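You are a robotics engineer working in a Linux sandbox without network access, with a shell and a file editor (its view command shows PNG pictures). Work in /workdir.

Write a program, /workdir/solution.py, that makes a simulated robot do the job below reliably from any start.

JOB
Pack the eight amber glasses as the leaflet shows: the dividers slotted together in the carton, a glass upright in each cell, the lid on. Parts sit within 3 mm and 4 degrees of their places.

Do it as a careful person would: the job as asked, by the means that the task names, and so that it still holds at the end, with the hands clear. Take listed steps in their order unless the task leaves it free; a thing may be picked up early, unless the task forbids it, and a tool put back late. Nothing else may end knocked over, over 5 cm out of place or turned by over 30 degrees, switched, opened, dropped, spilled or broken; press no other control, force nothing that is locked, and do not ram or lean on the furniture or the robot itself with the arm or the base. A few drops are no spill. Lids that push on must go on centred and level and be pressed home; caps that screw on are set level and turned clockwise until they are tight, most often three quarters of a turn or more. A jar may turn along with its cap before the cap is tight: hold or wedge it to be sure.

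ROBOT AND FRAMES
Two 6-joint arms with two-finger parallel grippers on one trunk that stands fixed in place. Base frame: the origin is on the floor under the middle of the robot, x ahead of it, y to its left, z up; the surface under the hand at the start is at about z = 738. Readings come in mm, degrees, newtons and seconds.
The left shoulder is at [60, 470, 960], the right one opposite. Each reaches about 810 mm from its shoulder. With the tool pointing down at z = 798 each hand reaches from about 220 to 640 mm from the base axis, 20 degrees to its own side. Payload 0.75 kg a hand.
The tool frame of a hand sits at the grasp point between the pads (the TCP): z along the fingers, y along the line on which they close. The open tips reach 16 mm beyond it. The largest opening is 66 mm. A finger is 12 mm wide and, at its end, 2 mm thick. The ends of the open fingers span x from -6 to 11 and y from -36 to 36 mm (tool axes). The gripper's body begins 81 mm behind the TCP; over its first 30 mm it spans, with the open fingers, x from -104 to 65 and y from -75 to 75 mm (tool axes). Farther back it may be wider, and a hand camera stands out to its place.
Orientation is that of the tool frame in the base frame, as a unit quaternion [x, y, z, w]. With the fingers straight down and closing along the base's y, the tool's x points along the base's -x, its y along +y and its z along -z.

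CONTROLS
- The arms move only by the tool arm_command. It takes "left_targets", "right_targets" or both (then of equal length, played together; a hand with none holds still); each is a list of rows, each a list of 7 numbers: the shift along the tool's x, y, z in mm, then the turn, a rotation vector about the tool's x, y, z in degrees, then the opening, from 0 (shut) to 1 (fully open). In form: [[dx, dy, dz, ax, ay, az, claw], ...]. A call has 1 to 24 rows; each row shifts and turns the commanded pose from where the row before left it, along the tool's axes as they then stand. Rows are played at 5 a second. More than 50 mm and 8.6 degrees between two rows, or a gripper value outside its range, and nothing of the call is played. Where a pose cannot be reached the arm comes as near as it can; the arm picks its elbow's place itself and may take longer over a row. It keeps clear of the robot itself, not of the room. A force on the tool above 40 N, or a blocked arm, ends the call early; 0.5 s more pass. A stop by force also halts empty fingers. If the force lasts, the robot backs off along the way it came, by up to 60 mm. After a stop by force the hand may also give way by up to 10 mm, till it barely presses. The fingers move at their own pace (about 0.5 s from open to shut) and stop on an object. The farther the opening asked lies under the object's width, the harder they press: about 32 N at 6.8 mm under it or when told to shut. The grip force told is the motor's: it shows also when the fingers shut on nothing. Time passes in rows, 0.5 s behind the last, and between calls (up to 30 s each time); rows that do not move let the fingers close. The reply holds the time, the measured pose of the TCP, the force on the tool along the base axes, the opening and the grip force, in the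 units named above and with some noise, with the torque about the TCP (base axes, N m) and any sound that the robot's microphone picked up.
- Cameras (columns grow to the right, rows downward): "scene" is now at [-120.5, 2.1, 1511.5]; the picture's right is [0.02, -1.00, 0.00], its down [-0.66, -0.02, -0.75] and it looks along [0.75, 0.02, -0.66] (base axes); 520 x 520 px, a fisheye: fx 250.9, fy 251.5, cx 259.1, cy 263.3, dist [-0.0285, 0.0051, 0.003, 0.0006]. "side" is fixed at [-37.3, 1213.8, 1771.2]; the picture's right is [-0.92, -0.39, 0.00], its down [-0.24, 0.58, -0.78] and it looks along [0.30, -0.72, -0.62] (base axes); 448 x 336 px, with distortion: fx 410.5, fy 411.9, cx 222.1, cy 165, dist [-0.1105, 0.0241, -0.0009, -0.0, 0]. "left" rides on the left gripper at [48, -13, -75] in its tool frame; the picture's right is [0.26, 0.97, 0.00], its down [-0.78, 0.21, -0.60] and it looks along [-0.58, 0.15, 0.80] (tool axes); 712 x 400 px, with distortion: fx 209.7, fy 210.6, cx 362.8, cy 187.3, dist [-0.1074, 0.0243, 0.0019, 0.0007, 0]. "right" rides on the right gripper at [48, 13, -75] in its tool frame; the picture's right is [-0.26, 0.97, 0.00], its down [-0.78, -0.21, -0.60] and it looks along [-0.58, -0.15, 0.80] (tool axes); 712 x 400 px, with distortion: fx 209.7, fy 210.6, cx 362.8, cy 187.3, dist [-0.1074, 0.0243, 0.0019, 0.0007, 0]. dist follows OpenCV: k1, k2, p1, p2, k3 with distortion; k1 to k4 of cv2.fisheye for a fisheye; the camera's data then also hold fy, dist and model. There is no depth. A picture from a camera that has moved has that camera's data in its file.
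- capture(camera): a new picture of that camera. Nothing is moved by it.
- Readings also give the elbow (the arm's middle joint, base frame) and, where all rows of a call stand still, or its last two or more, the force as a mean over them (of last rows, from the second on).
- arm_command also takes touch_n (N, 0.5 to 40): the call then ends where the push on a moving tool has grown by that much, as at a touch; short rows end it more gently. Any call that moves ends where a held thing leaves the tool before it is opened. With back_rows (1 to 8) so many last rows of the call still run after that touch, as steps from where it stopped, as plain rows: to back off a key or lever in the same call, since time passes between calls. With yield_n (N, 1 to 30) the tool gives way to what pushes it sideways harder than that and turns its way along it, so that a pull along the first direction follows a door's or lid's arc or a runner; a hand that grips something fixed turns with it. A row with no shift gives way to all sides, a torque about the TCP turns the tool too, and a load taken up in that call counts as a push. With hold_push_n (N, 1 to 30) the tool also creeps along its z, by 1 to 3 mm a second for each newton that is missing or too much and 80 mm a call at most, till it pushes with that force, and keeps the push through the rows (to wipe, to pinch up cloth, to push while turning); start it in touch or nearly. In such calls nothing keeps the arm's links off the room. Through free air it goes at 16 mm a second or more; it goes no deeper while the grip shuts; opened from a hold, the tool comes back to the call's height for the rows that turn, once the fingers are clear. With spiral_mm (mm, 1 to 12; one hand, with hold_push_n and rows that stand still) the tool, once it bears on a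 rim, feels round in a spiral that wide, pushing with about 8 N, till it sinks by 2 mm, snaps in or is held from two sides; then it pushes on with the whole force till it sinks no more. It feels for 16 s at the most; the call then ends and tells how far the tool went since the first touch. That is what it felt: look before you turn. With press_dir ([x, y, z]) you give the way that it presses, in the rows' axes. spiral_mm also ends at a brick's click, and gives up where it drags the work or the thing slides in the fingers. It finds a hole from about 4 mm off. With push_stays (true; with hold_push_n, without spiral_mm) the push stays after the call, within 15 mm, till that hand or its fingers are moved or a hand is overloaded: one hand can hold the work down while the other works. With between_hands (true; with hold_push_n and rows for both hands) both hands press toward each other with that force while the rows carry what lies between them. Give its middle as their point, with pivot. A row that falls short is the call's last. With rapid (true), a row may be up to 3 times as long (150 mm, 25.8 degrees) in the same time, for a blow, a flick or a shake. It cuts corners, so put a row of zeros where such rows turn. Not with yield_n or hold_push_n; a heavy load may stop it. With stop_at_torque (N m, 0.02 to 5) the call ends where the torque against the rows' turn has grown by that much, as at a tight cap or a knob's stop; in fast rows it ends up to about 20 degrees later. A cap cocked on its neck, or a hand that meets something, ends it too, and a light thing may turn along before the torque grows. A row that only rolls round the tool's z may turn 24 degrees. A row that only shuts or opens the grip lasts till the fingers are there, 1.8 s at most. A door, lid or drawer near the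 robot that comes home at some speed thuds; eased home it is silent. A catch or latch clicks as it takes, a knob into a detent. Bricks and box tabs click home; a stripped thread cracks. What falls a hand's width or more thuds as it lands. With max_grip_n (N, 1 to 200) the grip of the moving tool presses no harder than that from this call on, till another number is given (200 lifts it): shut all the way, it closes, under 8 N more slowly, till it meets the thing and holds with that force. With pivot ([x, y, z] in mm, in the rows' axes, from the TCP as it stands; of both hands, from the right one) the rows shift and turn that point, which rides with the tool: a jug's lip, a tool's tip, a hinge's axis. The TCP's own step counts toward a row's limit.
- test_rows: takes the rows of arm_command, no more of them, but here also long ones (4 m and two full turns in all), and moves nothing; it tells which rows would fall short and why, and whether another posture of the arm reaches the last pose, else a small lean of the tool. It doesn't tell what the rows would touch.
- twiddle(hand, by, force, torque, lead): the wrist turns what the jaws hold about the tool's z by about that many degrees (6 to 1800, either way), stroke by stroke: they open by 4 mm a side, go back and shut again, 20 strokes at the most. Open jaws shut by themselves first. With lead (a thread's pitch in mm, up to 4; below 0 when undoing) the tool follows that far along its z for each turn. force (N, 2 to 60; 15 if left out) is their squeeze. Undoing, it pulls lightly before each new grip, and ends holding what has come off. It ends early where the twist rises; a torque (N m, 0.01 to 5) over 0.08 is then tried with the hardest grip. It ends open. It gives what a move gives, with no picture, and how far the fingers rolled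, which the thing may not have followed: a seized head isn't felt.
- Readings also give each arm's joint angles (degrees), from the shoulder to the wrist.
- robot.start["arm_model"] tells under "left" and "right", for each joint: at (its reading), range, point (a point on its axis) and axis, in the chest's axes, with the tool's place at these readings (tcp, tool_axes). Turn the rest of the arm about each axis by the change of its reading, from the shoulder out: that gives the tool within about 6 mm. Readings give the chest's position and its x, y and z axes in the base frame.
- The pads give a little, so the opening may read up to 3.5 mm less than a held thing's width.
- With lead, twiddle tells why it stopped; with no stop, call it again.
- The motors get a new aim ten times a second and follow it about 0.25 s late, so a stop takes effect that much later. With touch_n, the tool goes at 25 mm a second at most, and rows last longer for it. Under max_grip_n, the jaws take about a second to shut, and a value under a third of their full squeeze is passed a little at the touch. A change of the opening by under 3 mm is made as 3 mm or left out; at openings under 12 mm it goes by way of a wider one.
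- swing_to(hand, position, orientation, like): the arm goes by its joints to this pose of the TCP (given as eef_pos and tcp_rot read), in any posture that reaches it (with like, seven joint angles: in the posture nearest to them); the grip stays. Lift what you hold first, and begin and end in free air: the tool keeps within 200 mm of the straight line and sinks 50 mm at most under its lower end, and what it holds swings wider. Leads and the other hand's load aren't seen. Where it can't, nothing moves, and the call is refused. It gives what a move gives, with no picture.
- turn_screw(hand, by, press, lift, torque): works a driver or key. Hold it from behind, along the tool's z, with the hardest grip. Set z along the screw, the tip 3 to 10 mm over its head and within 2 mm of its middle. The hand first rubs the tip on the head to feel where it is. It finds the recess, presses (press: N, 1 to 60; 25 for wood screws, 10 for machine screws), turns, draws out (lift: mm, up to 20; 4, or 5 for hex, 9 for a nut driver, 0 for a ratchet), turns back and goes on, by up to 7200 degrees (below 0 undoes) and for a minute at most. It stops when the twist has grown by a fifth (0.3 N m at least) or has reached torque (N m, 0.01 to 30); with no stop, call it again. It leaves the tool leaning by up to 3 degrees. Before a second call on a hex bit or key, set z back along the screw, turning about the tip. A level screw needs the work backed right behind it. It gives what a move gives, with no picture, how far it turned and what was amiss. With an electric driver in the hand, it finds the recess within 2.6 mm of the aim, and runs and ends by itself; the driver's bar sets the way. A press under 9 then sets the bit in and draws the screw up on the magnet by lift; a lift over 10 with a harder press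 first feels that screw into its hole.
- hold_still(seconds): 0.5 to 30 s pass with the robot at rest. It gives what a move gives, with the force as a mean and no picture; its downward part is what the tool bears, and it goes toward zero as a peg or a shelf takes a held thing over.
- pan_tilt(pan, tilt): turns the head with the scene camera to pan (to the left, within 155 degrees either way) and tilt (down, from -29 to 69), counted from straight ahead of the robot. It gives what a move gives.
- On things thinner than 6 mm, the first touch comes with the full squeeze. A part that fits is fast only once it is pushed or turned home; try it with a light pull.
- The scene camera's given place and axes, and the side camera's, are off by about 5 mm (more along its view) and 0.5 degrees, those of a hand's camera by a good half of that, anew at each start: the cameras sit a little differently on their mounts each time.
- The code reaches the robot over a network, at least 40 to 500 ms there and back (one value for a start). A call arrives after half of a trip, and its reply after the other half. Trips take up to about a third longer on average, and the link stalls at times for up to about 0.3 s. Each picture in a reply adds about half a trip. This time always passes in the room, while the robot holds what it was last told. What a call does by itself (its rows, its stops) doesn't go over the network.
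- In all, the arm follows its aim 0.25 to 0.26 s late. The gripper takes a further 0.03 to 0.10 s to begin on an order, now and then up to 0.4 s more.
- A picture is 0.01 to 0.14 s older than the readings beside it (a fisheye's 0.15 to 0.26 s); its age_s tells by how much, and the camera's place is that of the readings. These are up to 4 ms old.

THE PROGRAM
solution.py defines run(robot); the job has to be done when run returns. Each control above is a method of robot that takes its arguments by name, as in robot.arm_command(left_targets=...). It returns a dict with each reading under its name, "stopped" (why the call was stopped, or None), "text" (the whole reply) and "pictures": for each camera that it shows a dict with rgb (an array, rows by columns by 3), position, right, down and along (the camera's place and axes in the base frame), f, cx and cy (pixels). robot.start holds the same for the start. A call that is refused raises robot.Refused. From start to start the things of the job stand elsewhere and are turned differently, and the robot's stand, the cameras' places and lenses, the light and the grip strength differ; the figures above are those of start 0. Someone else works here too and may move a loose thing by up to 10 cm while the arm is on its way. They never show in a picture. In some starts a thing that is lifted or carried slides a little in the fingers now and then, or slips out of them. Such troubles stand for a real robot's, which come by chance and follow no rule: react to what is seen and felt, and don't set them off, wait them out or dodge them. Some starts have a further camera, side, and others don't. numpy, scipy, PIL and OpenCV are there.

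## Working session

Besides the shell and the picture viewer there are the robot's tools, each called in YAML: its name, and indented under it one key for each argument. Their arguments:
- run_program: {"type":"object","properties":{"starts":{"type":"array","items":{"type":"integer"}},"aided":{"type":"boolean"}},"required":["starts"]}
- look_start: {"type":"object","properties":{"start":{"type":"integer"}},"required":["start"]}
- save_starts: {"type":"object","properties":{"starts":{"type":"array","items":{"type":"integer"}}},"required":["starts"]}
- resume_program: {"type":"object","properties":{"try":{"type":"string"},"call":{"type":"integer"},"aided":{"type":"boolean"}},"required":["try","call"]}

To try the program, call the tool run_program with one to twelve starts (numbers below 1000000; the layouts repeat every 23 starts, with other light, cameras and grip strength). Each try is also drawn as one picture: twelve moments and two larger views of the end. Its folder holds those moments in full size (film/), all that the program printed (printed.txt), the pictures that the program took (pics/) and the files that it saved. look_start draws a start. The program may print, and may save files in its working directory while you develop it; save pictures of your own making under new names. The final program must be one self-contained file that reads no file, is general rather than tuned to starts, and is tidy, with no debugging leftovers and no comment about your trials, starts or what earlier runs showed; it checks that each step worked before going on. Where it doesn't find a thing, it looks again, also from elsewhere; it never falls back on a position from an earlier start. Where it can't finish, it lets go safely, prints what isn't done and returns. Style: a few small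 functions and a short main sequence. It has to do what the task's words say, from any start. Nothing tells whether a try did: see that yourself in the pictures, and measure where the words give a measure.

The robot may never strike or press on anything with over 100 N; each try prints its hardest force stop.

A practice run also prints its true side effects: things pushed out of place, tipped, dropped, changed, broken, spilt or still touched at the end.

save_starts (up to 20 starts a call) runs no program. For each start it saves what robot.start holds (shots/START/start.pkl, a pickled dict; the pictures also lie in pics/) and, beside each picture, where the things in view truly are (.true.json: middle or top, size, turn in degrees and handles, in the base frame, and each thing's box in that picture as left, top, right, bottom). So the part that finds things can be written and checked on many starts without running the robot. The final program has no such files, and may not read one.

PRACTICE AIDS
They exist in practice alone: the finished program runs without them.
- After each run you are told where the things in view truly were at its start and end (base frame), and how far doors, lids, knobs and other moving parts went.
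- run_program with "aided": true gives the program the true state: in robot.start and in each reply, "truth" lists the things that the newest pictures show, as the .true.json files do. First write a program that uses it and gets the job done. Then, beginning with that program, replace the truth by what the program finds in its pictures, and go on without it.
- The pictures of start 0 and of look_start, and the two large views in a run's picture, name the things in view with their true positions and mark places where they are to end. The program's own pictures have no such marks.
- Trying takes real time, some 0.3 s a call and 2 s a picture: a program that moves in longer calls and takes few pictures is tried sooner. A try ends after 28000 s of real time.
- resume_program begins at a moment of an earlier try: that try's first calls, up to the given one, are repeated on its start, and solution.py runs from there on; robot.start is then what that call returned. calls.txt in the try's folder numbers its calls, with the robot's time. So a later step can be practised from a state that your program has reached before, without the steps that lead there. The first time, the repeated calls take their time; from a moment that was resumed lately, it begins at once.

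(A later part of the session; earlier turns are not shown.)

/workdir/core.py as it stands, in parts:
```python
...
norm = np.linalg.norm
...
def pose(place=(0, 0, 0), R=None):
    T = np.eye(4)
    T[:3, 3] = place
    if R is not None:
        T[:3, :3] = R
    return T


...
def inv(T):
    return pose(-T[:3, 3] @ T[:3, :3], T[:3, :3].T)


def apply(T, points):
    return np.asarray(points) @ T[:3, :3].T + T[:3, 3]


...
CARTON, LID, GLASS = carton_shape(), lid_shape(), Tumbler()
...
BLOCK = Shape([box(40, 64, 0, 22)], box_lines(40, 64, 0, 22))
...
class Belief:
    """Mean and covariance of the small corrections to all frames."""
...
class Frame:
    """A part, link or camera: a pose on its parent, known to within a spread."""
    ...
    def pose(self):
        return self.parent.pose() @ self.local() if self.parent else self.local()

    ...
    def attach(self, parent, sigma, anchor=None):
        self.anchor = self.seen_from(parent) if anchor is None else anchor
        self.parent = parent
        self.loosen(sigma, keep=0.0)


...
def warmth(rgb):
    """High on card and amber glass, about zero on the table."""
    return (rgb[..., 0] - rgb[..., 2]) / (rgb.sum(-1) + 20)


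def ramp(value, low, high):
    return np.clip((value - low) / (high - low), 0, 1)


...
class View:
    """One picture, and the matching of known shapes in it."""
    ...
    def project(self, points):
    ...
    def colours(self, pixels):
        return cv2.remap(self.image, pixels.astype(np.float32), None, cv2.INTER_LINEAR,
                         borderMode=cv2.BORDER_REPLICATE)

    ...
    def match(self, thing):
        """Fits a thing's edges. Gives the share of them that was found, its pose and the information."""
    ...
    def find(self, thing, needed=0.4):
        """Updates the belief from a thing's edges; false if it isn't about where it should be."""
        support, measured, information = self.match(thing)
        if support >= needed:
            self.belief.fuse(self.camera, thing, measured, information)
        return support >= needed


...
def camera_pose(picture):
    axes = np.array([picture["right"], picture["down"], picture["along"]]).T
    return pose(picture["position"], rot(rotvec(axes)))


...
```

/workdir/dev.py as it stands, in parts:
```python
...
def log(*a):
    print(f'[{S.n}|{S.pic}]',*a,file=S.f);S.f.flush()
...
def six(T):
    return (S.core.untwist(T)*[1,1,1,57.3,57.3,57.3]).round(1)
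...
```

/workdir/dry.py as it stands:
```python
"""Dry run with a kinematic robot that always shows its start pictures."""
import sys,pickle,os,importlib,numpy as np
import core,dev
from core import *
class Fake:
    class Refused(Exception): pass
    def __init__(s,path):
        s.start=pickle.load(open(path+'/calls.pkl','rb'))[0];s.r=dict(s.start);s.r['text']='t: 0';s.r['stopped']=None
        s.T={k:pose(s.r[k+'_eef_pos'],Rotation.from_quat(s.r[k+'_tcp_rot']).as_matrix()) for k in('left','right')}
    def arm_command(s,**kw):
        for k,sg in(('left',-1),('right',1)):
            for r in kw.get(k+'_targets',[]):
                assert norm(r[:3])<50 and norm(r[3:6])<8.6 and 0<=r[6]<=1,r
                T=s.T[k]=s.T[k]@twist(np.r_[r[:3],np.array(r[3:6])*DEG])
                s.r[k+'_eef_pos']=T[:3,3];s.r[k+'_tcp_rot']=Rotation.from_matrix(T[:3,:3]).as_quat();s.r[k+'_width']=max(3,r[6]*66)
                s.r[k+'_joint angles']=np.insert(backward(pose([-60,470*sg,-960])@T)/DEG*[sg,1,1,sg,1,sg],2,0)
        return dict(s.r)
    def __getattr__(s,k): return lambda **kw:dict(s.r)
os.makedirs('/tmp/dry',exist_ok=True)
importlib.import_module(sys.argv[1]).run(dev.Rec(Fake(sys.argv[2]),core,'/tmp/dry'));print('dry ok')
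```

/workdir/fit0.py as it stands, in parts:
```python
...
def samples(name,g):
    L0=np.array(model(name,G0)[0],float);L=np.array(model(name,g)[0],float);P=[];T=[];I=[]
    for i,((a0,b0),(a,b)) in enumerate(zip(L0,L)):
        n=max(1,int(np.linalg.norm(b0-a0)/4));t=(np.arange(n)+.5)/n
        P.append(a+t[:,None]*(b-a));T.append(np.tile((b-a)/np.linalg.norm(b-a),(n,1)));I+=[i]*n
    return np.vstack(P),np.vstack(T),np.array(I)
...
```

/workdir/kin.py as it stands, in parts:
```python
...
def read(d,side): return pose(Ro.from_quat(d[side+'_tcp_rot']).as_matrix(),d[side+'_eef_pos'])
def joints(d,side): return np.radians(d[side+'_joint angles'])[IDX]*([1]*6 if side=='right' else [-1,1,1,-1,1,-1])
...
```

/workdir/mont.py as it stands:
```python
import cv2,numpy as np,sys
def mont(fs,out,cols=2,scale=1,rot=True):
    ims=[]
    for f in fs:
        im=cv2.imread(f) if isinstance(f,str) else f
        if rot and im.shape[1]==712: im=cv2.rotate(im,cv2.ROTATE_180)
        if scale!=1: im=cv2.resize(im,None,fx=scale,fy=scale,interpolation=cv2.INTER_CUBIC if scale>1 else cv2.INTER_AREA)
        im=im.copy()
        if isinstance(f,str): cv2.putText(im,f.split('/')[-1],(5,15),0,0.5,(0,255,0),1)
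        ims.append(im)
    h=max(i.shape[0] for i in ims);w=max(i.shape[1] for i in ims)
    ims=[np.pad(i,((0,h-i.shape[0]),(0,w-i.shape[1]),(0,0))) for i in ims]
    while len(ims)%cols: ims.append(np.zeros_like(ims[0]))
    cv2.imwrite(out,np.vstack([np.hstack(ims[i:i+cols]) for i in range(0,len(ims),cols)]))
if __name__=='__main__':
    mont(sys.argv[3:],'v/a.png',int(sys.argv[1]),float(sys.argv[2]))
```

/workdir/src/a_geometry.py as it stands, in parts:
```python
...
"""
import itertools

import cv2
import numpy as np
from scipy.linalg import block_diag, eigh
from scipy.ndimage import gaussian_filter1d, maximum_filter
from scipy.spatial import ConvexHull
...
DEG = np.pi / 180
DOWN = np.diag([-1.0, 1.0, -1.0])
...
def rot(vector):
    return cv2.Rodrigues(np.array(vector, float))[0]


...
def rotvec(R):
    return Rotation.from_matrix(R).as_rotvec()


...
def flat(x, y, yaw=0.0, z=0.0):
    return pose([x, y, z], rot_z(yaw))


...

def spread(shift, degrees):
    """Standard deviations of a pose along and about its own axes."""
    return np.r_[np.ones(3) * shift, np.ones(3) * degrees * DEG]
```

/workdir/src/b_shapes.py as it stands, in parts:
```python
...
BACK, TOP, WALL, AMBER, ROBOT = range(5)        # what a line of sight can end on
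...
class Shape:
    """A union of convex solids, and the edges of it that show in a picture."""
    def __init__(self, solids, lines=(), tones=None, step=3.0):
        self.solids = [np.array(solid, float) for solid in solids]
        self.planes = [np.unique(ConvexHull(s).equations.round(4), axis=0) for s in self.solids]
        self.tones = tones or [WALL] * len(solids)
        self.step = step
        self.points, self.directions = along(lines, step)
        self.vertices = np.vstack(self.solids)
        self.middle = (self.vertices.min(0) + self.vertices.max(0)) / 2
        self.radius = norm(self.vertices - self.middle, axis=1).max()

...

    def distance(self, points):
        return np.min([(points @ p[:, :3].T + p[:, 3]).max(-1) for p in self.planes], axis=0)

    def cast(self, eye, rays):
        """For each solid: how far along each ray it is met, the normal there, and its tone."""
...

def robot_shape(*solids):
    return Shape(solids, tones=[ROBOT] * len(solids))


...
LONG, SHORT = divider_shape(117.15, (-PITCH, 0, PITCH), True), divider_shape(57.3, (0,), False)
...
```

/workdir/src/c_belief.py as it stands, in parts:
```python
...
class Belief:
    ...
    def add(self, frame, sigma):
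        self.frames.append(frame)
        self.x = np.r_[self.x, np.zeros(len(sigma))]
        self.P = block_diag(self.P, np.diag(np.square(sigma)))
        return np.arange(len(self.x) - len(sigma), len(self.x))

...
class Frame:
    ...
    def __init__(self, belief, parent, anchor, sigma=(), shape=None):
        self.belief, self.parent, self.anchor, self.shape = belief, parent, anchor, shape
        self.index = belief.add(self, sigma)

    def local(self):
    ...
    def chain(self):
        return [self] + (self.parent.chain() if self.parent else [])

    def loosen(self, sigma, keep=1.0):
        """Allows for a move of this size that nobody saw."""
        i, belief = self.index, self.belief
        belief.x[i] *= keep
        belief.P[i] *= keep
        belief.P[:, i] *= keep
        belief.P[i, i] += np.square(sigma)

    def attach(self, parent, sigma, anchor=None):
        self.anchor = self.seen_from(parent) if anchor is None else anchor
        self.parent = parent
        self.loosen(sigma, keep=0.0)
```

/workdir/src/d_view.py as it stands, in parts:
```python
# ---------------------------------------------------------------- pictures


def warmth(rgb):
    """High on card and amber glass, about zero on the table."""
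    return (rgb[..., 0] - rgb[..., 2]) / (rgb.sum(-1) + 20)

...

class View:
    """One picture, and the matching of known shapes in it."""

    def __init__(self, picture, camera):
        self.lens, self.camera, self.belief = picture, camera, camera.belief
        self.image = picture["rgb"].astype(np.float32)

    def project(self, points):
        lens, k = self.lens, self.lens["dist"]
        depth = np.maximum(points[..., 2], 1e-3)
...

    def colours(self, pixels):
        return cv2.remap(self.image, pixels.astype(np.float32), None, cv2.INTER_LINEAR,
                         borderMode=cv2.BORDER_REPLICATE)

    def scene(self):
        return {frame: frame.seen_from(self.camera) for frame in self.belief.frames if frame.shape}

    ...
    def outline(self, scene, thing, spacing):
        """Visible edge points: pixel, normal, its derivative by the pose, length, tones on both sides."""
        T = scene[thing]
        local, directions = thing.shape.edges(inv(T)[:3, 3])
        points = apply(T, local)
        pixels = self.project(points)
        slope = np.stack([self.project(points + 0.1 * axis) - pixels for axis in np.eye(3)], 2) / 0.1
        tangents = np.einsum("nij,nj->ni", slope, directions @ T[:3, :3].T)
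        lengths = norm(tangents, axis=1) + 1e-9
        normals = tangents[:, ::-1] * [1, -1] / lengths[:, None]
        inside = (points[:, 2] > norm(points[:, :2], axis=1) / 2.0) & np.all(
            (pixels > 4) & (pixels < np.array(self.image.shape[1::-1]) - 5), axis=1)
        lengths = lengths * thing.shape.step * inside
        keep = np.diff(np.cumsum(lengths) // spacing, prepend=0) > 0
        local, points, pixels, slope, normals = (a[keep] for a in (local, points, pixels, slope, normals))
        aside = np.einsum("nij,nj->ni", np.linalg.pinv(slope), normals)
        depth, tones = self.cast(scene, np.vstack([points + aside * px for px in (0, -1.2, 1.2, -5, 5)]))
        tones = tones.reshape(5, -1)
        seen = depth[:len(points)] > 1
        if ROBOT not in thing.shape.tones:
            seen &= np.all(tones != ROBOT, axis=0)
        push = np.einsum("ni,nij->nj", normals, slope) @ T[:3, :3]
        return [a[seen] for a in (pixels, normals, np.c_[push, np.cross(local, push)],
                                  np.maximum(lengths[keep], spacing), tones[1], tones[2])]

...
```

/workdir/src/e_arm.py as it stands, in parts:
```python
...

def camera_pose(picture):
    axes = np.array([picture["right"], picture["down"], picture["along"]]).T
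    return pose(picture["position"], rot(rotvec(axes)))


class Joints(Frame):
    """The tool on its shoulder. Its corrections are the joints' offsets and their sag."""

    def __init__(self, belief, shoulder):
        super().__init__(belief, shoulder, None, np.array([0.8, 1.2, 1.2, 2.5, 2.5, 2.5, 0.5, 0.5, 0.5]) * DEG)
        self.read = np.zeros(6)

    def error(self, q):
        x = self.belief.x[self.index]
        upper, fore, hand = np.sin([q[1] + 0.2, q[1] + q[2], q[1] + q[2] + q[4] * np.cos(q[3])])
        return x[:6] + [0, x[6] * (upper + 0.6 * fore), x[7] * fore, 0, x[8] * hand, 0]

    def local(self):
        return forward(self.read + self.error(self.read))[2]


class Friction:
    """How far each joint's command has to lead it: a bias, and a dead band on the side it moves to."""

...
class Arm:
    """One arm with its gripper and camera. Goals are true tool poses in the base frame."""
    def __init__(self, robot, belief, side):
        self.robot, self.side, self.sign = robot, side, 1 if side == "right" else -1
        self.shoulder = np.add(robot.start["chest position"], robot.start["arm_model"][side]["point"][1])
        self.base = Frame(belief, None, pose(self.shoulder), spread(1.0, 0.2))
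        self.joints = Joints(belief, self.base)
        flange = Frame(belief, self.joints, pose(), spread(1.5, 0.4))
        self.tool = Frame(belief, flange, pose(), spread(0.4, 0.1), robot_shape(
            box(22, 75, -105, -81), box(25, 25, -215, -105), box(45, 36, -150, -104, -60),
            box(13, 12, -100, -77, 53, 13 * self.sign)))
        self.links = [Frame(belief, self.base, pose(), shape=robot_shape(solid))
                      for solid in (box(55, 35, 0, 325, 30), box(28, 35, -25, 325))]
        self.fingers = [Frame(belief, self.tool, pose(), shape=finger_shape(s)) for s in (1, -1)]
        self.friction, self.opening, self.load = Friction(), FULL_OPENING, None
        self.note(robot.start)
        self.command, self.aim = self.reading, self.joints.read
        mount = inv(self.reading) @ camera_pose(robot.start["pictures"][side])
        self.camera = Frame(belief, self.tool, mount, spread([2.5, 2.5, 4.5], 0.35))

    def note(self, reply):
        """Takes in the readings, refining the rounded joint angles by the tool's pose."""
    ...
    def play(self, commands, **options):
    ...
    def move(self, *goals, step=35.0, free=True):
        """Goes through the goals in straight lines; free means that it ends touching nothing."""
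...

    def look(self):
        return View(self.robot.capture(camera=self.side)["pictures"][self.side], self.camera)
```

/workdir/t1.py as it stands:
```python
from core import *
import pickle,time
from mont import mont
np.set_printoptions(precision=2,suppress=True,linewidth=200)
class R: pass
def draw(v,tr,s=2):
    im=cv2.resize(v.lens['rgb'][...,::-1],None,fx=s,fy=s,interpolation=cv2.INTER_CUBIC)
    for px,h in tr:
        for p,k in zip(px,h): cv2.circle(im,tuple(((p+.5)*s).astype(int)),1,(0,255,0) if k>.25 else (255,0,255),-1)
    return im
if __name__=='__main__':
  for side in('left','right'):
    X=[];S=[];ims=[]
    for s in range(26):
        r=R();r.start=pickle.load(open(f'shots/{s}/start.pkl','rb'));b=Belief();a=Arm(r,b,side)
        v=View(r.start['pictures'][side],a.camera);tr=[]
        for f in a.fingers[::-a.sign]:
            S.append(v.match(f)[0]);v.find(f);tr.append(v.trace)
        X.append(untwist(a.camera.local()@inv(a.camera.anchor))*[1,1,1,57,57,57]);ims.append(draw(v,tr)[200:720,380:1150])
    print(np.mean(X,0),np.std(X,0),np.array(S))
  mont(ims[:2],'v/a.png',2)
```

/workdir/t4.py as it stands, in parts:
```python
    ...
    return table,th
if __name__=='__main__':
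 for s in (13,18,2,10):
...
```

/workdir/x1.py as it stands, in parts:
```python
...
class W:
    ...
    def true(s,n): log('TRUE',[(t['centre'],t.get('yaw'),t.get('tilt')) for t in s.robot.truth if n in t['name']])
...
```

```bash
cd /workdir && export OPENBLAS_NUM_THREADS=1 && cat > t8.py <<'E'
from core import *
import pickle
from mont import mont
np.set_printoptions(precision=2,suppress=True,linewidth=200)
X,Y=np.mgrid[800:210:-2.5,520:-720:-2.5];ims=[]
for s in range(26):
    st=pickle.load(open(f'shots/{s}/start.pkl','rb'));o=[]
    for c in('left','right','scene'):
        p=st['pictures'][c];v=View(p,Frame(Belief(),None,pose()));C=inv(camera_pose(p))
        P=apply(C,np.stack([X,Y,X*0+740],-1));px=v.project(P);im=v.colours(px)
        ok=(px>0).all(-1)&(px<p['rgb'].shape[1::-1]).all(-1)&(P[...,2]>norm(P[...,:2],axis=-1)/2)&(im.sum(-1)>120)
        m=np.median(im[ok],0);o+=[f'{m.mean():.0f} {warmth(m):.2f}']
    print(s,*o,sep=' | ',end=' || ' if s%2==0 else '\n')
    if s in(0,2,7,10,18,21):
        w=lambda z:ramp(warmth(v.colours(v.project(apply(C,np.stack([X,Y,X*0+740+z],-1)))))-warmth(m),.04,.14)
        h=np.min([w(z) for z in np.linspace(4,56,4)],0)
        ims+=[(255*(im[...,::-1]/255)**.7).astype('u1'),cv2.cvtColor((h*255).astype('u1'),8)]
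mont(ims,'v/a.png',4,.85)
E
python3 t8.py 2>/dev/null
```

```text
0 | 110 0.05 | 138 0.07 | 76 0.10 || 1 | 149 0.05 | 166 0.02 | 104 0.03
2 | 137 -0.02 | 137 -0.00 | 61 -0.03 || 3 | 142 0.04 | 122 0.08 | 116 0.10
4 | 131 0.02 | 140 0.05 | 129 0.03 || 5 | 139 0.01 | 128 0.03 | 115 0.03
6 | 131 0.05 | 122 0.09 | 106 0.11 || 7 | 169 0.08 | 138 0.12 | 97 0.12
8 | 105 0.01 | 116 0.05 | 82 0.06 || 9 | 140 -0.03 | 132 0.05 | 105 0.06
10 | 179 0.02 | 190 0.04 | 114 0.07 || 11 | 180 0.03 | 146 0.02 | 89 0.03
12 | 214 0.03 | 189 0.03 | 146 0.03 || 13 | 190 0.04 | 154 0.05 | 121 0.07
14 | 137 0.03 | 112 0.05 | 61 0.05 || 15 | 138 0.04 | 175 0.08 | 108 0.08
16 | 145 0.05 | 127 0.13 | 75 0.06 || 17 | 148 0.00 | 159 0.02 | 127 -0.02
18 | 160 0.03 | 129 0.03 | 132 0.05 || 19 | 131 0.04 | 117 0.06 | 96 0.07
20 | 147 0.05 | 150 0.07 | 83 0.07 || 21 | 150 0.01 | 159 0.03 | 93 0.03
22 | 170 0.01 | 159 0.02 | 107 0.06 || 23 | 128 0.02 | 150 0.07 | 104 0.08
24 | 143 0.02 | 161 0.01 | 111 0.03 || 25 | 159 -0.01 | 148 0.02 | 96 0.04
```

View /workdir/v/a.png

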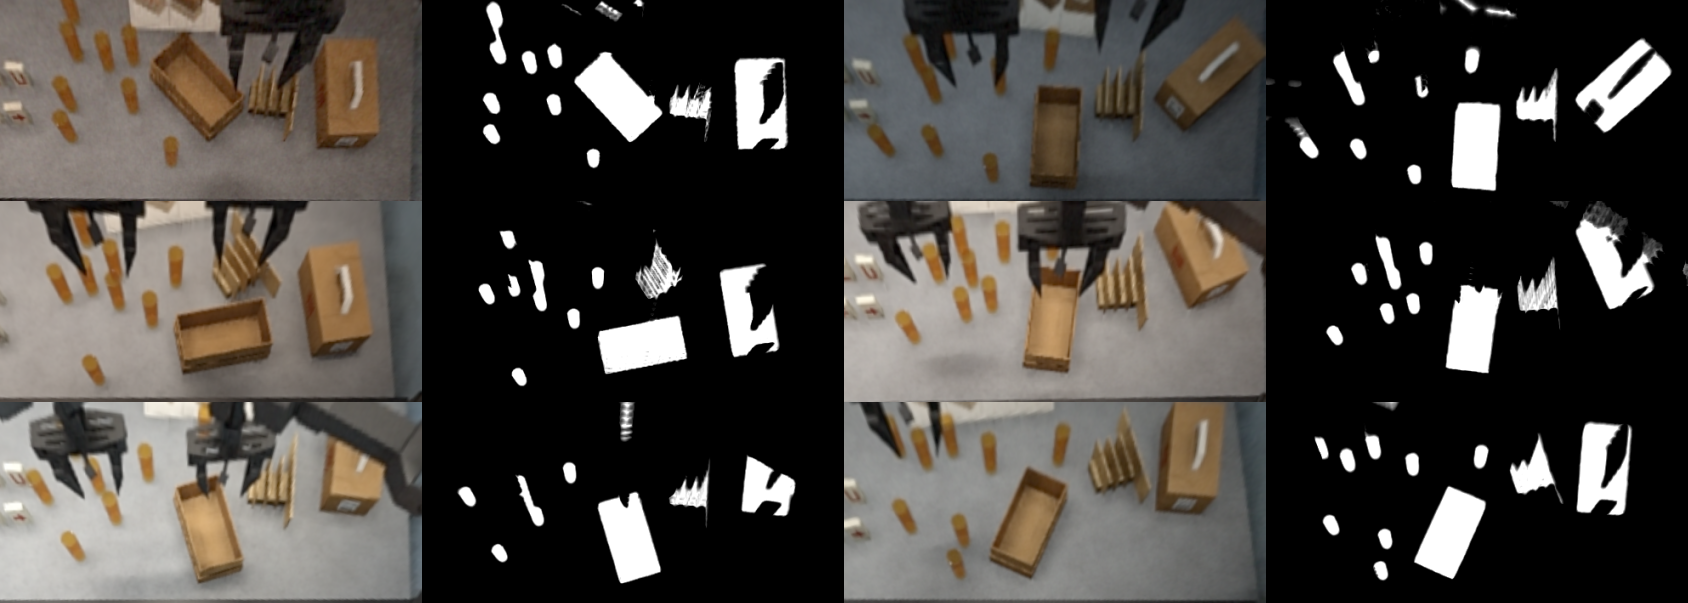

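```bash
cd /workdir && export OPENBLAS_NUM_THREADS=1 && python3 - <<'E'
s=open('src/a_geometry.py').read()
s=s.replace("import itertools\n","import itertools\nfrom collections import namedtuple\n").replace("gaussian_filter1d, maximum_filter","gaussian_filter1d")
s=s.replace('''def spread(shift''','''def grid(xs, ys, z=0.0):
    return np.array(list(itertools.product(xs, ys, [z])), float)


def spread(shift''')
open('src/a_geometry.py','w').write(s)
s=open('src/b_shapes.py').read()
s=s.replace('''        self.step = step
''','''        self.lines, self.step = np.reshape(lines, (-1, 2, 3)), step
''')
s=s.replace('''    def distance(self, points):''','''    def samples(self, outward):
        """A few edge points of the shape, grown or shrunk by so much."""
        points = self.points[np.linspace(0, len(self.points) - 1, 64).astype(int)]
        return self.middle + (points - self.middle) * np.maximum(0, 1 + 2 * outward / np.ptp(self.vertices, axis=0))

    def distance(self, points):''')
s=s.replace('''def robot_shape(''','''def group_shape(*members):
    return Shape([apply(T, solid) for shape, T in members for solid in shape.solids],
                 np.vstack([apply(T, shape.lines) for shape, T in members]))


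def robot_shape(''')
s+='''RACKED = [(shape, flat(0, y, z=8)) for shape, y in ((LONG, -48), (SHORT, -16), (SHORT, 16), (SHORT, 48))]
'''
open('src/b_shapes.py','w').write(s)
s=open('src/c_belief.py').read()
s=s.replace('''        self.index = belief.add(self, sigma)
''','''        self.index, self.lost = belief.add(self, sigma), False
''')
s=s.replace('''    def loosen(self''','''    def known(self):
        return not any(frame.lost for frame in self.chain())

    def contents(self):
        return [frame for frame in self.belief.frames if frame.parent is self and not frame.lost]

    def loosen(self''')
s=s.replace("        self.parent = parent\n        self.loosen","        self.parent, self.lost = parent, False\n        self.loosen")
open('src/c_belief.py','w').write(s)
s=open('src/d_view.py').read()
s=s.replace('''# ---------------------------------------------------------------- pictures

''','''# ---------------------------------------------------------------- pictures

TABLE_HEIGHT = 740.0
TABLE_X, TABLE_Y = (225, 800), (-740, 560)      # the part of the table that is searched

''')
s=s.replace('''class View:
''','''def camera_pose(picture):
    axes = np.array([picture["right"], picture["down"], picture["along"]]).T
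    return pose(picture["position"], rot(rotvec(axes)))


class Camera(Frame):
    """A camera on its mount. Its colours are balanced so that the table is grey."""

    def __init__(self, belief, parent, picture, sigma):
        mount = inv(parent.pose()) @ camera_pose(picture) if parent else camera_pose(picture)
        super().__init__(belief, parent, mount, sigma)
        self.gains = np.ones(3)
        view = View(picture, self)
        table = apply(inv(self.pose()), grid(range(*TABLE_X, 10), range(*TABLE_Y, 10), TABLE_HEIGHT))
        colours = view.image.reshape(-1, 3)[view.lookup(table[view.covers(table)])]
        colours = colours[colours.sum(1) > 0.6 * np.percentile(view.image.sum(2), 85)]
        if len(colours) > 30:
            grey = colours[np.argsort(warmth(colours))[len(colours) // 6:len(colours) // 2]].mean(0)
            self.gains = grey.mean() / grey


class View:
''')
s=s.replace('''picture["rgb"].astype(np.float32)''','''(picture["rgb"] * camera.gains).astype(np.float32)''')
s=s.replace('''    def colours(self''','''    def covers(self, points):
        pixels = self.project(points)
        return (points[..., 2] > norm(points[..., :2], axis=-1) / 2.0) & np.all(
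            (pixels > 4) & (pixels < np.array(self.image.shape[1::-1]) - 5), axis=-1)

    def lookup(self, points):
        """The number of the pixel that shows each point, or 0."""
        return (self.project(points).clip(0, 1e4).round() @ [1, self.image.shape[1]] * self.covers(points)).astype(int)

    def colours(self''')
s=s.replace("for frame in self.belief.frames if frame.shape}","for frame in self.belief.frames if frame.shape and frame.known()}")
s=s.replace('''        inside = (points[:, 2] > norm(points[:, :2], axis=1) / 2.0) & np.all(
            (pixels > 4) & (pixels < np.array(self.image.shape[1::-1]) - 5), axis=1)
        lengths = lengths * thing.shape.step * inside
''','''        lengths = lengths * thing.shape.step * self.covers(points)
''')
s+='''
    def bare(self, points):
        """The share of these points of the base frame at which plain table shows."""
        points = apply(inv(self.camera.pose()), points)
        points = points[self.covers(points) & (self.cast(self.scene(), points)[1] != ROBOT)]
        colours = self.image.reshape(-1, 3)[self.lookup(points)]
        colours = colours[colours.sum(1) > 0.5 * np.percentile(self.image.sum(2), 85)]
        return np.sum(warmth(colours) < 0.05) / (len(colours) + 10)

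    def guesses(self, shape, rests):
        """Poses of a shape that cover warm pixels which no known thing explains, the best first."""
        warm = ramp(warmth(cv2.GaussianBlur(self.image, (0, 0), 0.7)), 0.04, 0.16)
        fresh = warm.copy()
        for frame, T in self.scene().items():
            points = apply(T, frame.shape.points)
            if ROBOT not in frame.shape.tones and self.covers(points).any():
                pixels = self.project(points[self.covers(points)]).round().astype(np.int32)
                cv2.fillConvexPoly(fresh, cv2.convexHull(pixels), 0)
        warm, fresh, eye = warm.ravel(), fresh.ravel(), inv(self.camera.pose())
        warm[0] = fresh[0] = 0
        step, found = 2 + shape.radius / 25, []
        shifts = grid(np.arange(*TABLE_X, step), np.arange(*TABLE_Y, step))
        for rest in rests:
            inner, outer = (apply(rest, shape.samples(outward)) for outward in (-3, 8))
            near = shifts[fresh[self.lookup(apply(eye, shifts[:, None] + inner[::13]))].mean(1) > 0.3][:, None]
            inner, outer = (self.lookup(apply(eye, near + points)) for points in (inner, outer))
            scores = (warm[inner] + 0.5 * fresh[inner] - 0.7 * warm[outer]).mean(1)
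            found += [(scores[i], pose(near[i, 0]) @ rest) for i in np.argsort(-scores)[:1000 // len(rests)]]
        return sorted(found, key=lambda guess: -guess[0])
'''
open('src/d_view.py','w').write(s)
s=open('src/e_arm.py').read()
a=s.index('def camera_pose');b=s.index('class Joints');s=s[:a]+s[b:]
s=s.replace('''        mount = inv(self.reading) @ camera_pose(robot.start["pictures"][side])
        self.camera = Frame(belief, self.tool, mount, spread([2.5, 2.5, 4.5], 0.35))
''','''        self.camera = Camera(belief, self.tool, robot.start["pictures"][side], spread([2.2, 2.2, 4], 0.3))
''')
s=s.replace('''    def look(self):''','''    def holds(self, width):
        return abs(self.width - width) < 1 + 0.15 * width

    def rest_at(self, goal):
        """Goes to a goal and names it outright, so that the commanded pose is known again."""
        self.move(goal)
        self.note(self.robot.swing_to(hand=self.side, position=goal[:3, 3].tolist(),
                                      orientation=Rotation.from_matrix(goal[:3, :3]).as_quat().tolist(),
                                      like=list(self.reply[self.side + "_joint angles"])))
        self.command, self.friction = goal, Friction()

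    def look(self):''')
open('src/e_arm.py','w').write(s)
E
python3 build.py
cat > x3.py <<'E'
from x1 import *
def run(robot):
    b=Belief()
    for side,y in(('right',-500),('left',500)):
        a=Arm(robot,b,side);G=pose([280,y,1070],DOWN);a.rest_at(G);log(six(inv(G)@a.reading))
        a.play([G]);log(six(inv(G)@a.reading))
    robot.pan_tilt(pan=0,tilt=50);robot.capture(camera='scene')
    a.move(pose([400,100,1000],DOWN));log((a.aim-a.joints.read)/DEG)
E
python3 dry.py x3 runs/009_start2
```

```text
dry ok
```

run_program:
  starts: [7,10,14,18]
  aided: true

```text
start 7: the program ran to its end; ended at 16 s after 9 calls; force stops 0; side effects: none; picture: runs/013_start7/film.png
truly, at the start (base frame, mm): glassware carton middle [380.0, -138.0, 772.0], turned 101.0 degrees; long divider middle [603.0, -229.0, 776.0], turned 33.0 degrees; short divider middle [552.0, -148.0, 776.0], turned 33.0 degrees; short divider middle [569.0, -175.0, 776.0], turned 33.0 degrees; short divider middle [586.0, -202.0, 776.0], turned 33.0 degrees; amber glass middle [512.0, 309.0, 782.0], turned -158.0 degrees; amber glass middle [493.0, 157.0, 782.0], turned 71.0 degrees; amber glass middle [535.0, 235.0, 782.0], turned 83.0 degrees; amber glass middle [275.0, 217.0, 782.0], turned 149.0 degrees; amber glass middle [577.0, 164.0, 782.0], turned -90.0 degrees; amber glass middle [442.0, 61.0, 782.0], turned -59.0 degrees; amber glass middle [675.0, 250.0, 782.0], turned 81.0 degrees; amber glass middle [559.0, -8.0, 782.0], turned -5.0 degrees; carton lid middle [476.0, -450.0, 787.0], turned 9.0 degrees; slotted block middle [577.0, -188.0, 753.0], turned 33.0 degrees
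truly, at the end (base frame, mm): glassware carton middle [380.0, -138.0, 772.0], turned 101.0 degrees; long divider middle [603.0, -229.0, 776.0], turned 33.0 degrees; short divider middle [552.0, -148.0, 776.0], turned 33.0 degrees; short divider middle [569.0, -175.0, 776.0], turned 33.0 degrees; short divider middle [586.0, -202.0, 776.0], turned 33.0 degrees; amber glass middle [512.0, 309.0, 782.0], turned -158.0 degrees; amber glass middle [493.0, 157.0, 782.0], turned 71.0 degrees; amber glass middle [535.0, 235.0, 782.0], turned 83.0 degrees; amber glass middle [275.0, 217.0, 782.0], turned 149.0 degrees; amber glass middle [577.0, 164.0, 782.0], turned -90.0 degrees; amber glass middle [442.0, 61.0, 782.0], turned -59.0 degrees; amber glass middle [675.0, 250.0, 782.0], turned 81.0 degrees; amber glass middle [559.0, -8.0, 782.0], turned -5.0 degrees; carton lid middle [476.0, -450.0, 787.0], turned 9.0 degrees; slotted block middle [577.0, -188.0, 753.0], turned 33.0 degrees

start 10: the program ran to its end; ended at 17 s after 9 calls; force stops 0; side effects: none; picture: runs/013_start10/film.png
truly, at the start (base frame, mm): glassware carton middle [431.0, -88.0, 768.0], turned -8.0 degrees; long divider middle [525.0, -335.0, 772.0], turned 4.0 degrees; short divider middle [519.0, -239.0, 772.0], turned 4.0 degrees; short divider middle [521.0, -271.0, 772.0], turned 4.0 degrees; short divider middle [523.0, -303.0, 772.0], turned 4.0 degrees; amber glass middle [638.0, 45.0, 778.0], turned -18.0 degrees; amber glass middle [567.0, 139.0, 778.0], turned -140.0 degrees; amber glass middle [467.0, 160.0, 778.0], turned -82.0 degrees; amber glass middle [493.0, 84.0, 778.0], turned 128.0 degrees; amber glass middle [583.0, 239.0, 778.0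], turned 19.0 degrees; amber glass middle [655.0, 166.0, 778.0], turned 133.0 degrees; amber glass middle [644.0, -95.0, 778.0], turned 95.0 degrees; amber glass middle [406.0, 313.0, 778.0], turned -14.0 degrees; carton lid middle [619.0, -503.0, 783.0], turned -158.0 degrees; arrow block middle [477.0, 426.0, 767.0], turned -85.0 degrees; letter u block middle [587.0, 427.0, 767.0], turned -94.0 degrees
truly, at the end (base frame, mm): glassware carton middle [431.0, -88.0, 768.0], turned -8.0 degrees; long divider middle [525.0, -335.0, 772.0], turned 4.0 degrees; short divider middle [519.0, -239.0, 772.0], turned 4.0 degrees; short divider middle [521.0, -271.0, 772.0], turned 4.0 degrees; short divider middle [523.0, -303.0, 772.0], turned 4.0 degrees; amber glass middle [638.0, 45.0, 778.0], turned -18.0 degrees; amber glass middle [567.0, 139.0, 778.0], turned -140.0 degrees; amber glass middle [467.0, 160.0, 778.0], turned -82.0 degrees; amber glass middle [493.0, 84.0, 778.0], turned 128.0 degrees; amber glass middle [583.0, 239.0, 778.0], turned 19.0 degrees; amber glass middle [655.0, 166.0, 778.0], turned 133.0 degrees; amber glass middle [644.0, -95.0, 778.0], turned 95.0 degrees; amber glass middle [406.0, 313.0, 778.0], turned -14.0 degrees; carton lid middle [619.0, -503.0, 783.0], turned -158.0 degrees; arrow block middle [477.0, 426.0, 767.0], turned -85.0 degrees; letter u block middle [587.0, 427.0, 767.0], turned -94.0 degrees

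start 14: the program ran to its end; ended at 14 s after 9 calls; force stops 0; side effects: none; picture: runs/013_start14/film.png
truly, at the start (base frame, mm): glassware carton middle [463.0, 36.0, 766.0], turned 91.0 degrees; long divider middle [633.0, -241.0, 770.0], turned 3.0 degrees; short divider middle [629.0, -145.0, 770.0], turned 3.0 degrees; short divider middle [630.0, -177.0, 770.0], turned 3.0 degrees; short divider middle [632.0, -209.0, 770.0], turned 3.0 degrees; amber glass middle [441.0, 261.0, 776.0], turned 138.0 degrees; amber glass middle [378.0, 421.0, 776.0], turned -154.0 degrees; amber glass middle [455.0, 376.0, 776.0], turned -69.0 degrees; amber glass middle [326.0, 95.0, 776.0], turned 153.0 degrees; amber glass middle [329.0, 196.0, 776.0], turned -84.0 degrees; amber glass middle [604.0, 221.0, 776.0], turned 129.0 degrees; amber glass middle [589.0, 351.0, 776.0], turned -120.0 degrees; amber glass middle [605.0, 145.0, 776.0], turned -80.0 degrees; carton lid middle [628.0, -368.0, 781.0], turned -12.0 degrees; arrow block middle [449.0, 523.0, 765.0], turned -88.0 degrees; letter u block middle [559.0, 518.0, 765.0], turned -97.0 degrees
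truly, at the end (base frame, mm): glassware carton middle [463.0, 36.0, 766.0], turned 91.0 degrees; long divider middle [633.0, -241.0, 770.0], turned 3.0 degrees; short divider middle [629.0, -145.0, 770.0], turned 3.0 degrees; short divider middle [630.0, -177.0, 770.0], turned 3.0 degrees; short divider middle [632.0, -209.0, 770.0], turned 3.0 degrees; amber glass middle [441.0, 261.0, 776.0], turned 138.0 degrees; amber glass middle [378.0, 421.0, 776.0], turned -154.0 degrees; amber glass middle [455.0, 376.0, 776.0], turned -69.0 degrees; amber glass middle [326.0, 95.0, 776.0], turned 153.0 degrees; amber glass middle [329.0, 196.0, 776.0], turned -84.0 degrees; amber glass middle [604.0, 221.0, 776.0], turned 129.0 degrees; amber glass middle [589.0, 351.0, 776.0], turned -120.0 degrees; amber glass middle [605.0, 145.0, 776.0], turned -80.0 degrees; carton lid middle [628.0, -368.0, 781.0], turned -12.0 degrees; slotted block middle [631.0, -193.0, 747.0], turned 3.0 degrees

start 18: the program ran to its end; ended at 18 s after 9 calls; force stops 0; side effects: none; picture: runs/013_start18/film.png
truly, at the start (base frame, mm): glassware carton middle [407.0, -84.0, 763.0], turned -163.0 degrees; long divider middle [535.0, -315.0, 767.0], turned -4.0 degrees; short divider middle [541.0, -219.0, 767.0], turned -4.0 degrees; short divider middle [539.0, -251.0, 767.0], turned -4.0 degrees; short divider middle [537.0, -283.0, 767.0], turned -4.0 degrees; amber glass middle [456.0, 187.0, 773.0], turned 95.0 degrees; amber glass middle [547.0, 234.0, 773.0], turned -155.0 degrees; amber glass middle [730.0, 305.0, 773.0], turned 91.0 degrees; amber glass middle [689.0, -73.0, 773.0], turned 135.0 degrees; amber glass middle [650.0, 307.0,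 773.0], turned 99.0 degrees; amber glass middle [516.0, 390.0, 773.0], turned -163.0 degrees; amber glass middle [349.0, 296.0, 773.0], turned 94.0 degrees; amber glass middle [584.0, 91.0, 773.0], turned -159.0 degrees; carton lid middle [599.0, -496.0, 778.0], turned 174.0 degrees; slotted block middle [538.0, -267.0, 744.0], turned -4.0 degrees; arrow block middle [454.0, 459.0, 762.0], turned -84.0 degrees
truly, at the end (base frame, mm): glassware carton middle [407.0, -84.0, 763.0], turned -163.0 degrees; long divider middle [535.0, -315.0, 767.0], turned -4.0 degrees; short divider middle [541.0, -219.0, 767.0], turned -4.0 degrees; short divider middle [539.0, -251.0, 767.0], turned -4.0 degrees; short divider middle [537.0, -283.0, 767.0], turned -4.0 degrees; amber glass middle [456.0, 187.0, 773.0], turned 95.0 degrees; amber glass middle [547.0, 234.0, 773.0], turned -155.0 degrees; amber glass middle [730.0, 305.0, 773.0], turned 91.0 degrees; amber glass middle [689.0, -73.0, 773.0], turned 135.0 degrees; amber glass middle [650.0, 307.0, 773.0], turned 99.0 degrees; amber glass middle [516.0, 390.0, 773.0], turned -163.0 degrees; amber glass middle [349.0, 296.0, 773.0], turned 94.0 degrees; amber glass middle [584.0, 91.0, 773.0], turned -159.0 degrees; carton lid middle [599.0, -496.0, 778.0], turned 174.0 degrees; arrow block middle [454.0, 459.0, 762.0], turned -84.0 degrees
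```

```bash
cd /workdir && cat runs/013_start{7,10}/log.txt | tr -s ' ' | cut -c1-200
```

```text
[2|0] [ 0.8 0.7 0. -0.2 0. 0.2]
[3|0] [ 0.6 0.7 0.4 -0.2 0.1 0.2]
[5|0] [-0.6 0.1 1.5 0.3 0.2 -0.1]
[6|0] [-0.5 0.1 1.6 0.2 0.2 0. ]
[9|1] [ 0.1 -0.7 -0.5 0.2 -0.2 -0. ]
[2|0] [ 1.1 0. 4.1 -0.3 0.8 0. ]
[3|0] [ 1.1 0. 4.1 -0.2 0.8 0. ]
[5|0] [-0.2 -0.7 -0.5 -0.1 -0.2 0. ]
[6|0] [-0.1 -0.6 -0.4 -0.1 -0.2 0. ]
[9|1] [ 0.1 -0.2 -2.2 -0.1 1. 0.1]
```

```bash
cd /workdir && export OPENBLAS_NUM_THREADS=1 && cat > t9.py <<'E'
from t4 import *
import glob
def load(path):
    st,calls=pickle.load(open(path+'/calls.pkl','rb'))
    for c in calls:
        if not isinstance(c[2],str):
            for p in c[2]['pictures'].values(): p['rgb']=cv2.imdecode(p['rgb'],1)
    return st,calls
if __name__=='__main__':
  D=[]
  for p in sorted(glob.glob('runs/013*')):
    st,calls=load(p);D.append((p[-3:],calls[7][2]['pictures']['scene'],st['truth']))
  for s in (0,2,21,3,5): 
    st=pickle.load(open(f'shots/{s}/start.pkl','rb'));import json
    d=json.load(open(f'shots/{s}/pics/000_scene.true.json'));D.append((s,st['pictures']['scene'],d if isinstance(d,list) else d['things']))
  RACK=group_shape((BLOCK,pose()),*RACKED)
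  for s,pic,truth in D:
    b=Belief();table=Frame(b,None,pose([0,0,740]),spread([0,0,9],0));head=Camera(b,None,pic,spread([5,5,8],.5));v=View(pic,head);o=[];t0=time.time()
    for sh,nm,yaws,n in ((CARTON,'glassware carton',range(0,180,6),1),(LID,'carton lid',range(0,180,6),1),(RACK,'long divider',range(0,360,6),1),(GLASS,'amber glass',[0],9)):
      for i in range(n):
        g=v.guesses(sh,[table.pose()@flat(0,0,y*DEG) for y in yaws]);keep=[]
        for sc,T in g:
            if len(keep)<(3 if n==1 else 1) and all(norm(T[:3,3]-K[:3,3])>sh.radius or (sh is RACK and T[:,0]@K[:,0]<.8) for _,K in keep): keep.append((sc,T))
        if not keep: continue
        f=Frame(b,table,pose(),spread(1,1),sh);r=[];sg=spread([8,8,.1],np.array([0,0,4*(n==1)]))
        for sc,T in keep:
            f.attach(table,sg,inv(table.pose())@T);r.append((v.match(f)[0],sc,f.anchor))
        su,sc,T=max(r,key=lambda r:r[0]+r[1]);f.attach(table,sg,T);v.find(f,.2)
        P=f.pose()@(RACKED[0][1] if sh is RACK else pose());e=min([P[:2,3]-t['centre'][:2] for t in truth if t['name']==nm],key=norm)
        o.append(' '.join(f'{sc:.2f}/{su:.2f}' for su,sc,_ in r).replace('0.','.')+f'({e[0]:.0f},{e[1]:.0f})')
    print(s,f'{time.time()-t0:.1f}s',*o,f"z {table.pose()[2,3]-truth[0]['centre'][2]+30:.1f}",sep=' | ')
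E
python3 t9.py
```

```text
t10 | 7.4s | 1.12/.71 .93/.58 .67/.17(1,2) | 1.07/.86 .62/.21(12,-2) | .89/.60 .79/.47 .76/.24(9,1) | 1.18/.84(-1,3) | 1.19/.84(-4,3) | 1.17/.78(3,6) | 1.17/.84(-3,6) | 1.16/.83(6,4) | 1.13/.75(-0,3) | 1.13/.61(-1,5) | 1.09/.86(-0,6) | .67/.32(154,-22) | z -5.2
t14 | 7.5s | 1.04/.78 .95/.53 .64/.12(16,-4) | 1.07/.82(18,-9) | .88/.54 .78/.44 .74/.19(19,-7) | 1.21/.68(18,-3) | 1.19/.73(20,-2) | 1.18/.70(21,-2) | 1.18/.74(25,-3) | 1.18/.74(20,-3) | 1.17/.80(23,-4) | 1.15/.68(23,-5) | 1.10/.66(18,-5) | .72/.23(187,-76) | z -1.6
t18 | 7.2s | 1.07/.63 .96/.54 .64/.21(3,-1) | .98/.91 .60/.22(8,-7) | .83/.66 .76/.56 .74/.19(7,-5) | 1.19/.85(7,-5) | 1.16/.64(7,-5) | 1.17/.74(8,-5) | 1.16/.77(9,-5) | 1.14/.77(8,-4) | 1.14/.88(9,-5) | 1.09/.66(12,-4) | 1.00/.79(11,-3) | .78/.63(97,-12) | z -0.3
rt7 | 7.8s | 1.04/.69 .93/.49 .65/.13(0,12) | .99/.75 .57/.13 .51/.12(4,10) | .97/.64 .85/.26 .82/.44(4,12) | 1.20/.82(6,13) | 1.19/.82(8,13) | 1.18/.78(11,17) | 1.17/.83(11,16) | 1.17/.88(8,15) | 1.16/.74(9,12) | 1.15/.69(6,14) | 1.08/.83(8,15) | .78/.39(234,39) | z -4.7
0 | 9.0s | 1.02/.74 .95/.50 .73/.16(-5,-7) | 1.06/.86(-9,-9) | .85/.55 .76/.46 .75/.25(-3,-7) | 1.20/.82(-0,-6) | 1.18/.86(0,-9) | 1.18/.88(-2,-9) | 1.18/.83(0,-7) | 1.17/.76(-0,-10) | 1.16/.84(-2,-10) | 1.15/.75(-1,-11) | 1.09/.74(-4,-12) | .86/.37(132,-187) | z 0.3
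2 | 7.6s | 1.07/.54 .99/.44 .71/.11(-4,-9) | 1.14/.70 .63/.16 .49/.07(-3,-15) | .88/.49 .79/.19 .77/.44(-1,-11) | 1.20/.68(1,-8) | 1.18/.67(2,-8) | 1.18/.73(2,-7) | 1.15/.57(4,-8) | 1.13/.78(-1,-11) | 1.05/.69(6,-9) | .99/.57(3,-11) | .99/.26(0,-9) | .80/.03(149,-75) | z -5.5
21 | 7.7s | 1.06/.70 .96/.53 .69/.16(-4,3) | 1.05/.89 .59/.15(-2,3) | .95/.53 .79/.33 .78/.20(-4,5) | 1.20/.79(2,5) | 1.18/.75(2,5) | 1.19/.71(2,5) | 1.17/.84(1,6) | 1.18/.78(-0,6) | 1.16/.66(1,6) | 1.15/.64(1,5) | .85/.49(1,6) | .80/.35(145,-46) | z 3.8
3 | 6.6s | 1.03/.79 .97/.56 .75/.23(12,-2) | 1.00/.90 .77/.24(11,-5) | .89/.54 .78/.50 .75/.27(13,-3) | 1.18/.78(20,-4) | 1.19/.73(18,-1) | 1.18/.74(20,-2) | 1.16/.82(17,-5) | 1.09/.85(18,-5) | 1.01/.77(18,-3) | .84/.42(21,-6) | .72/.29(19,-4) | .51/.32(126,-9) | z 2.3
5 | 8.1s | 1.01/.67 .96/.59 .69/.19(-1,3) | 1.14/.85 .69/.18(2,0) | .85/.66 .75/.25 .74/.51(3,3) | 1.20/.82(3,3) | 1.19/.85(5,3) | 1.19/.85(3,4) | 1.16/.66(4,4) | 1.14/.74(3,3) | 1.12/.69(5,6) | 1.11/.82(10,4) | 1.01/.85(2,3) | .76/.27(144,-103) | z 2.2
```

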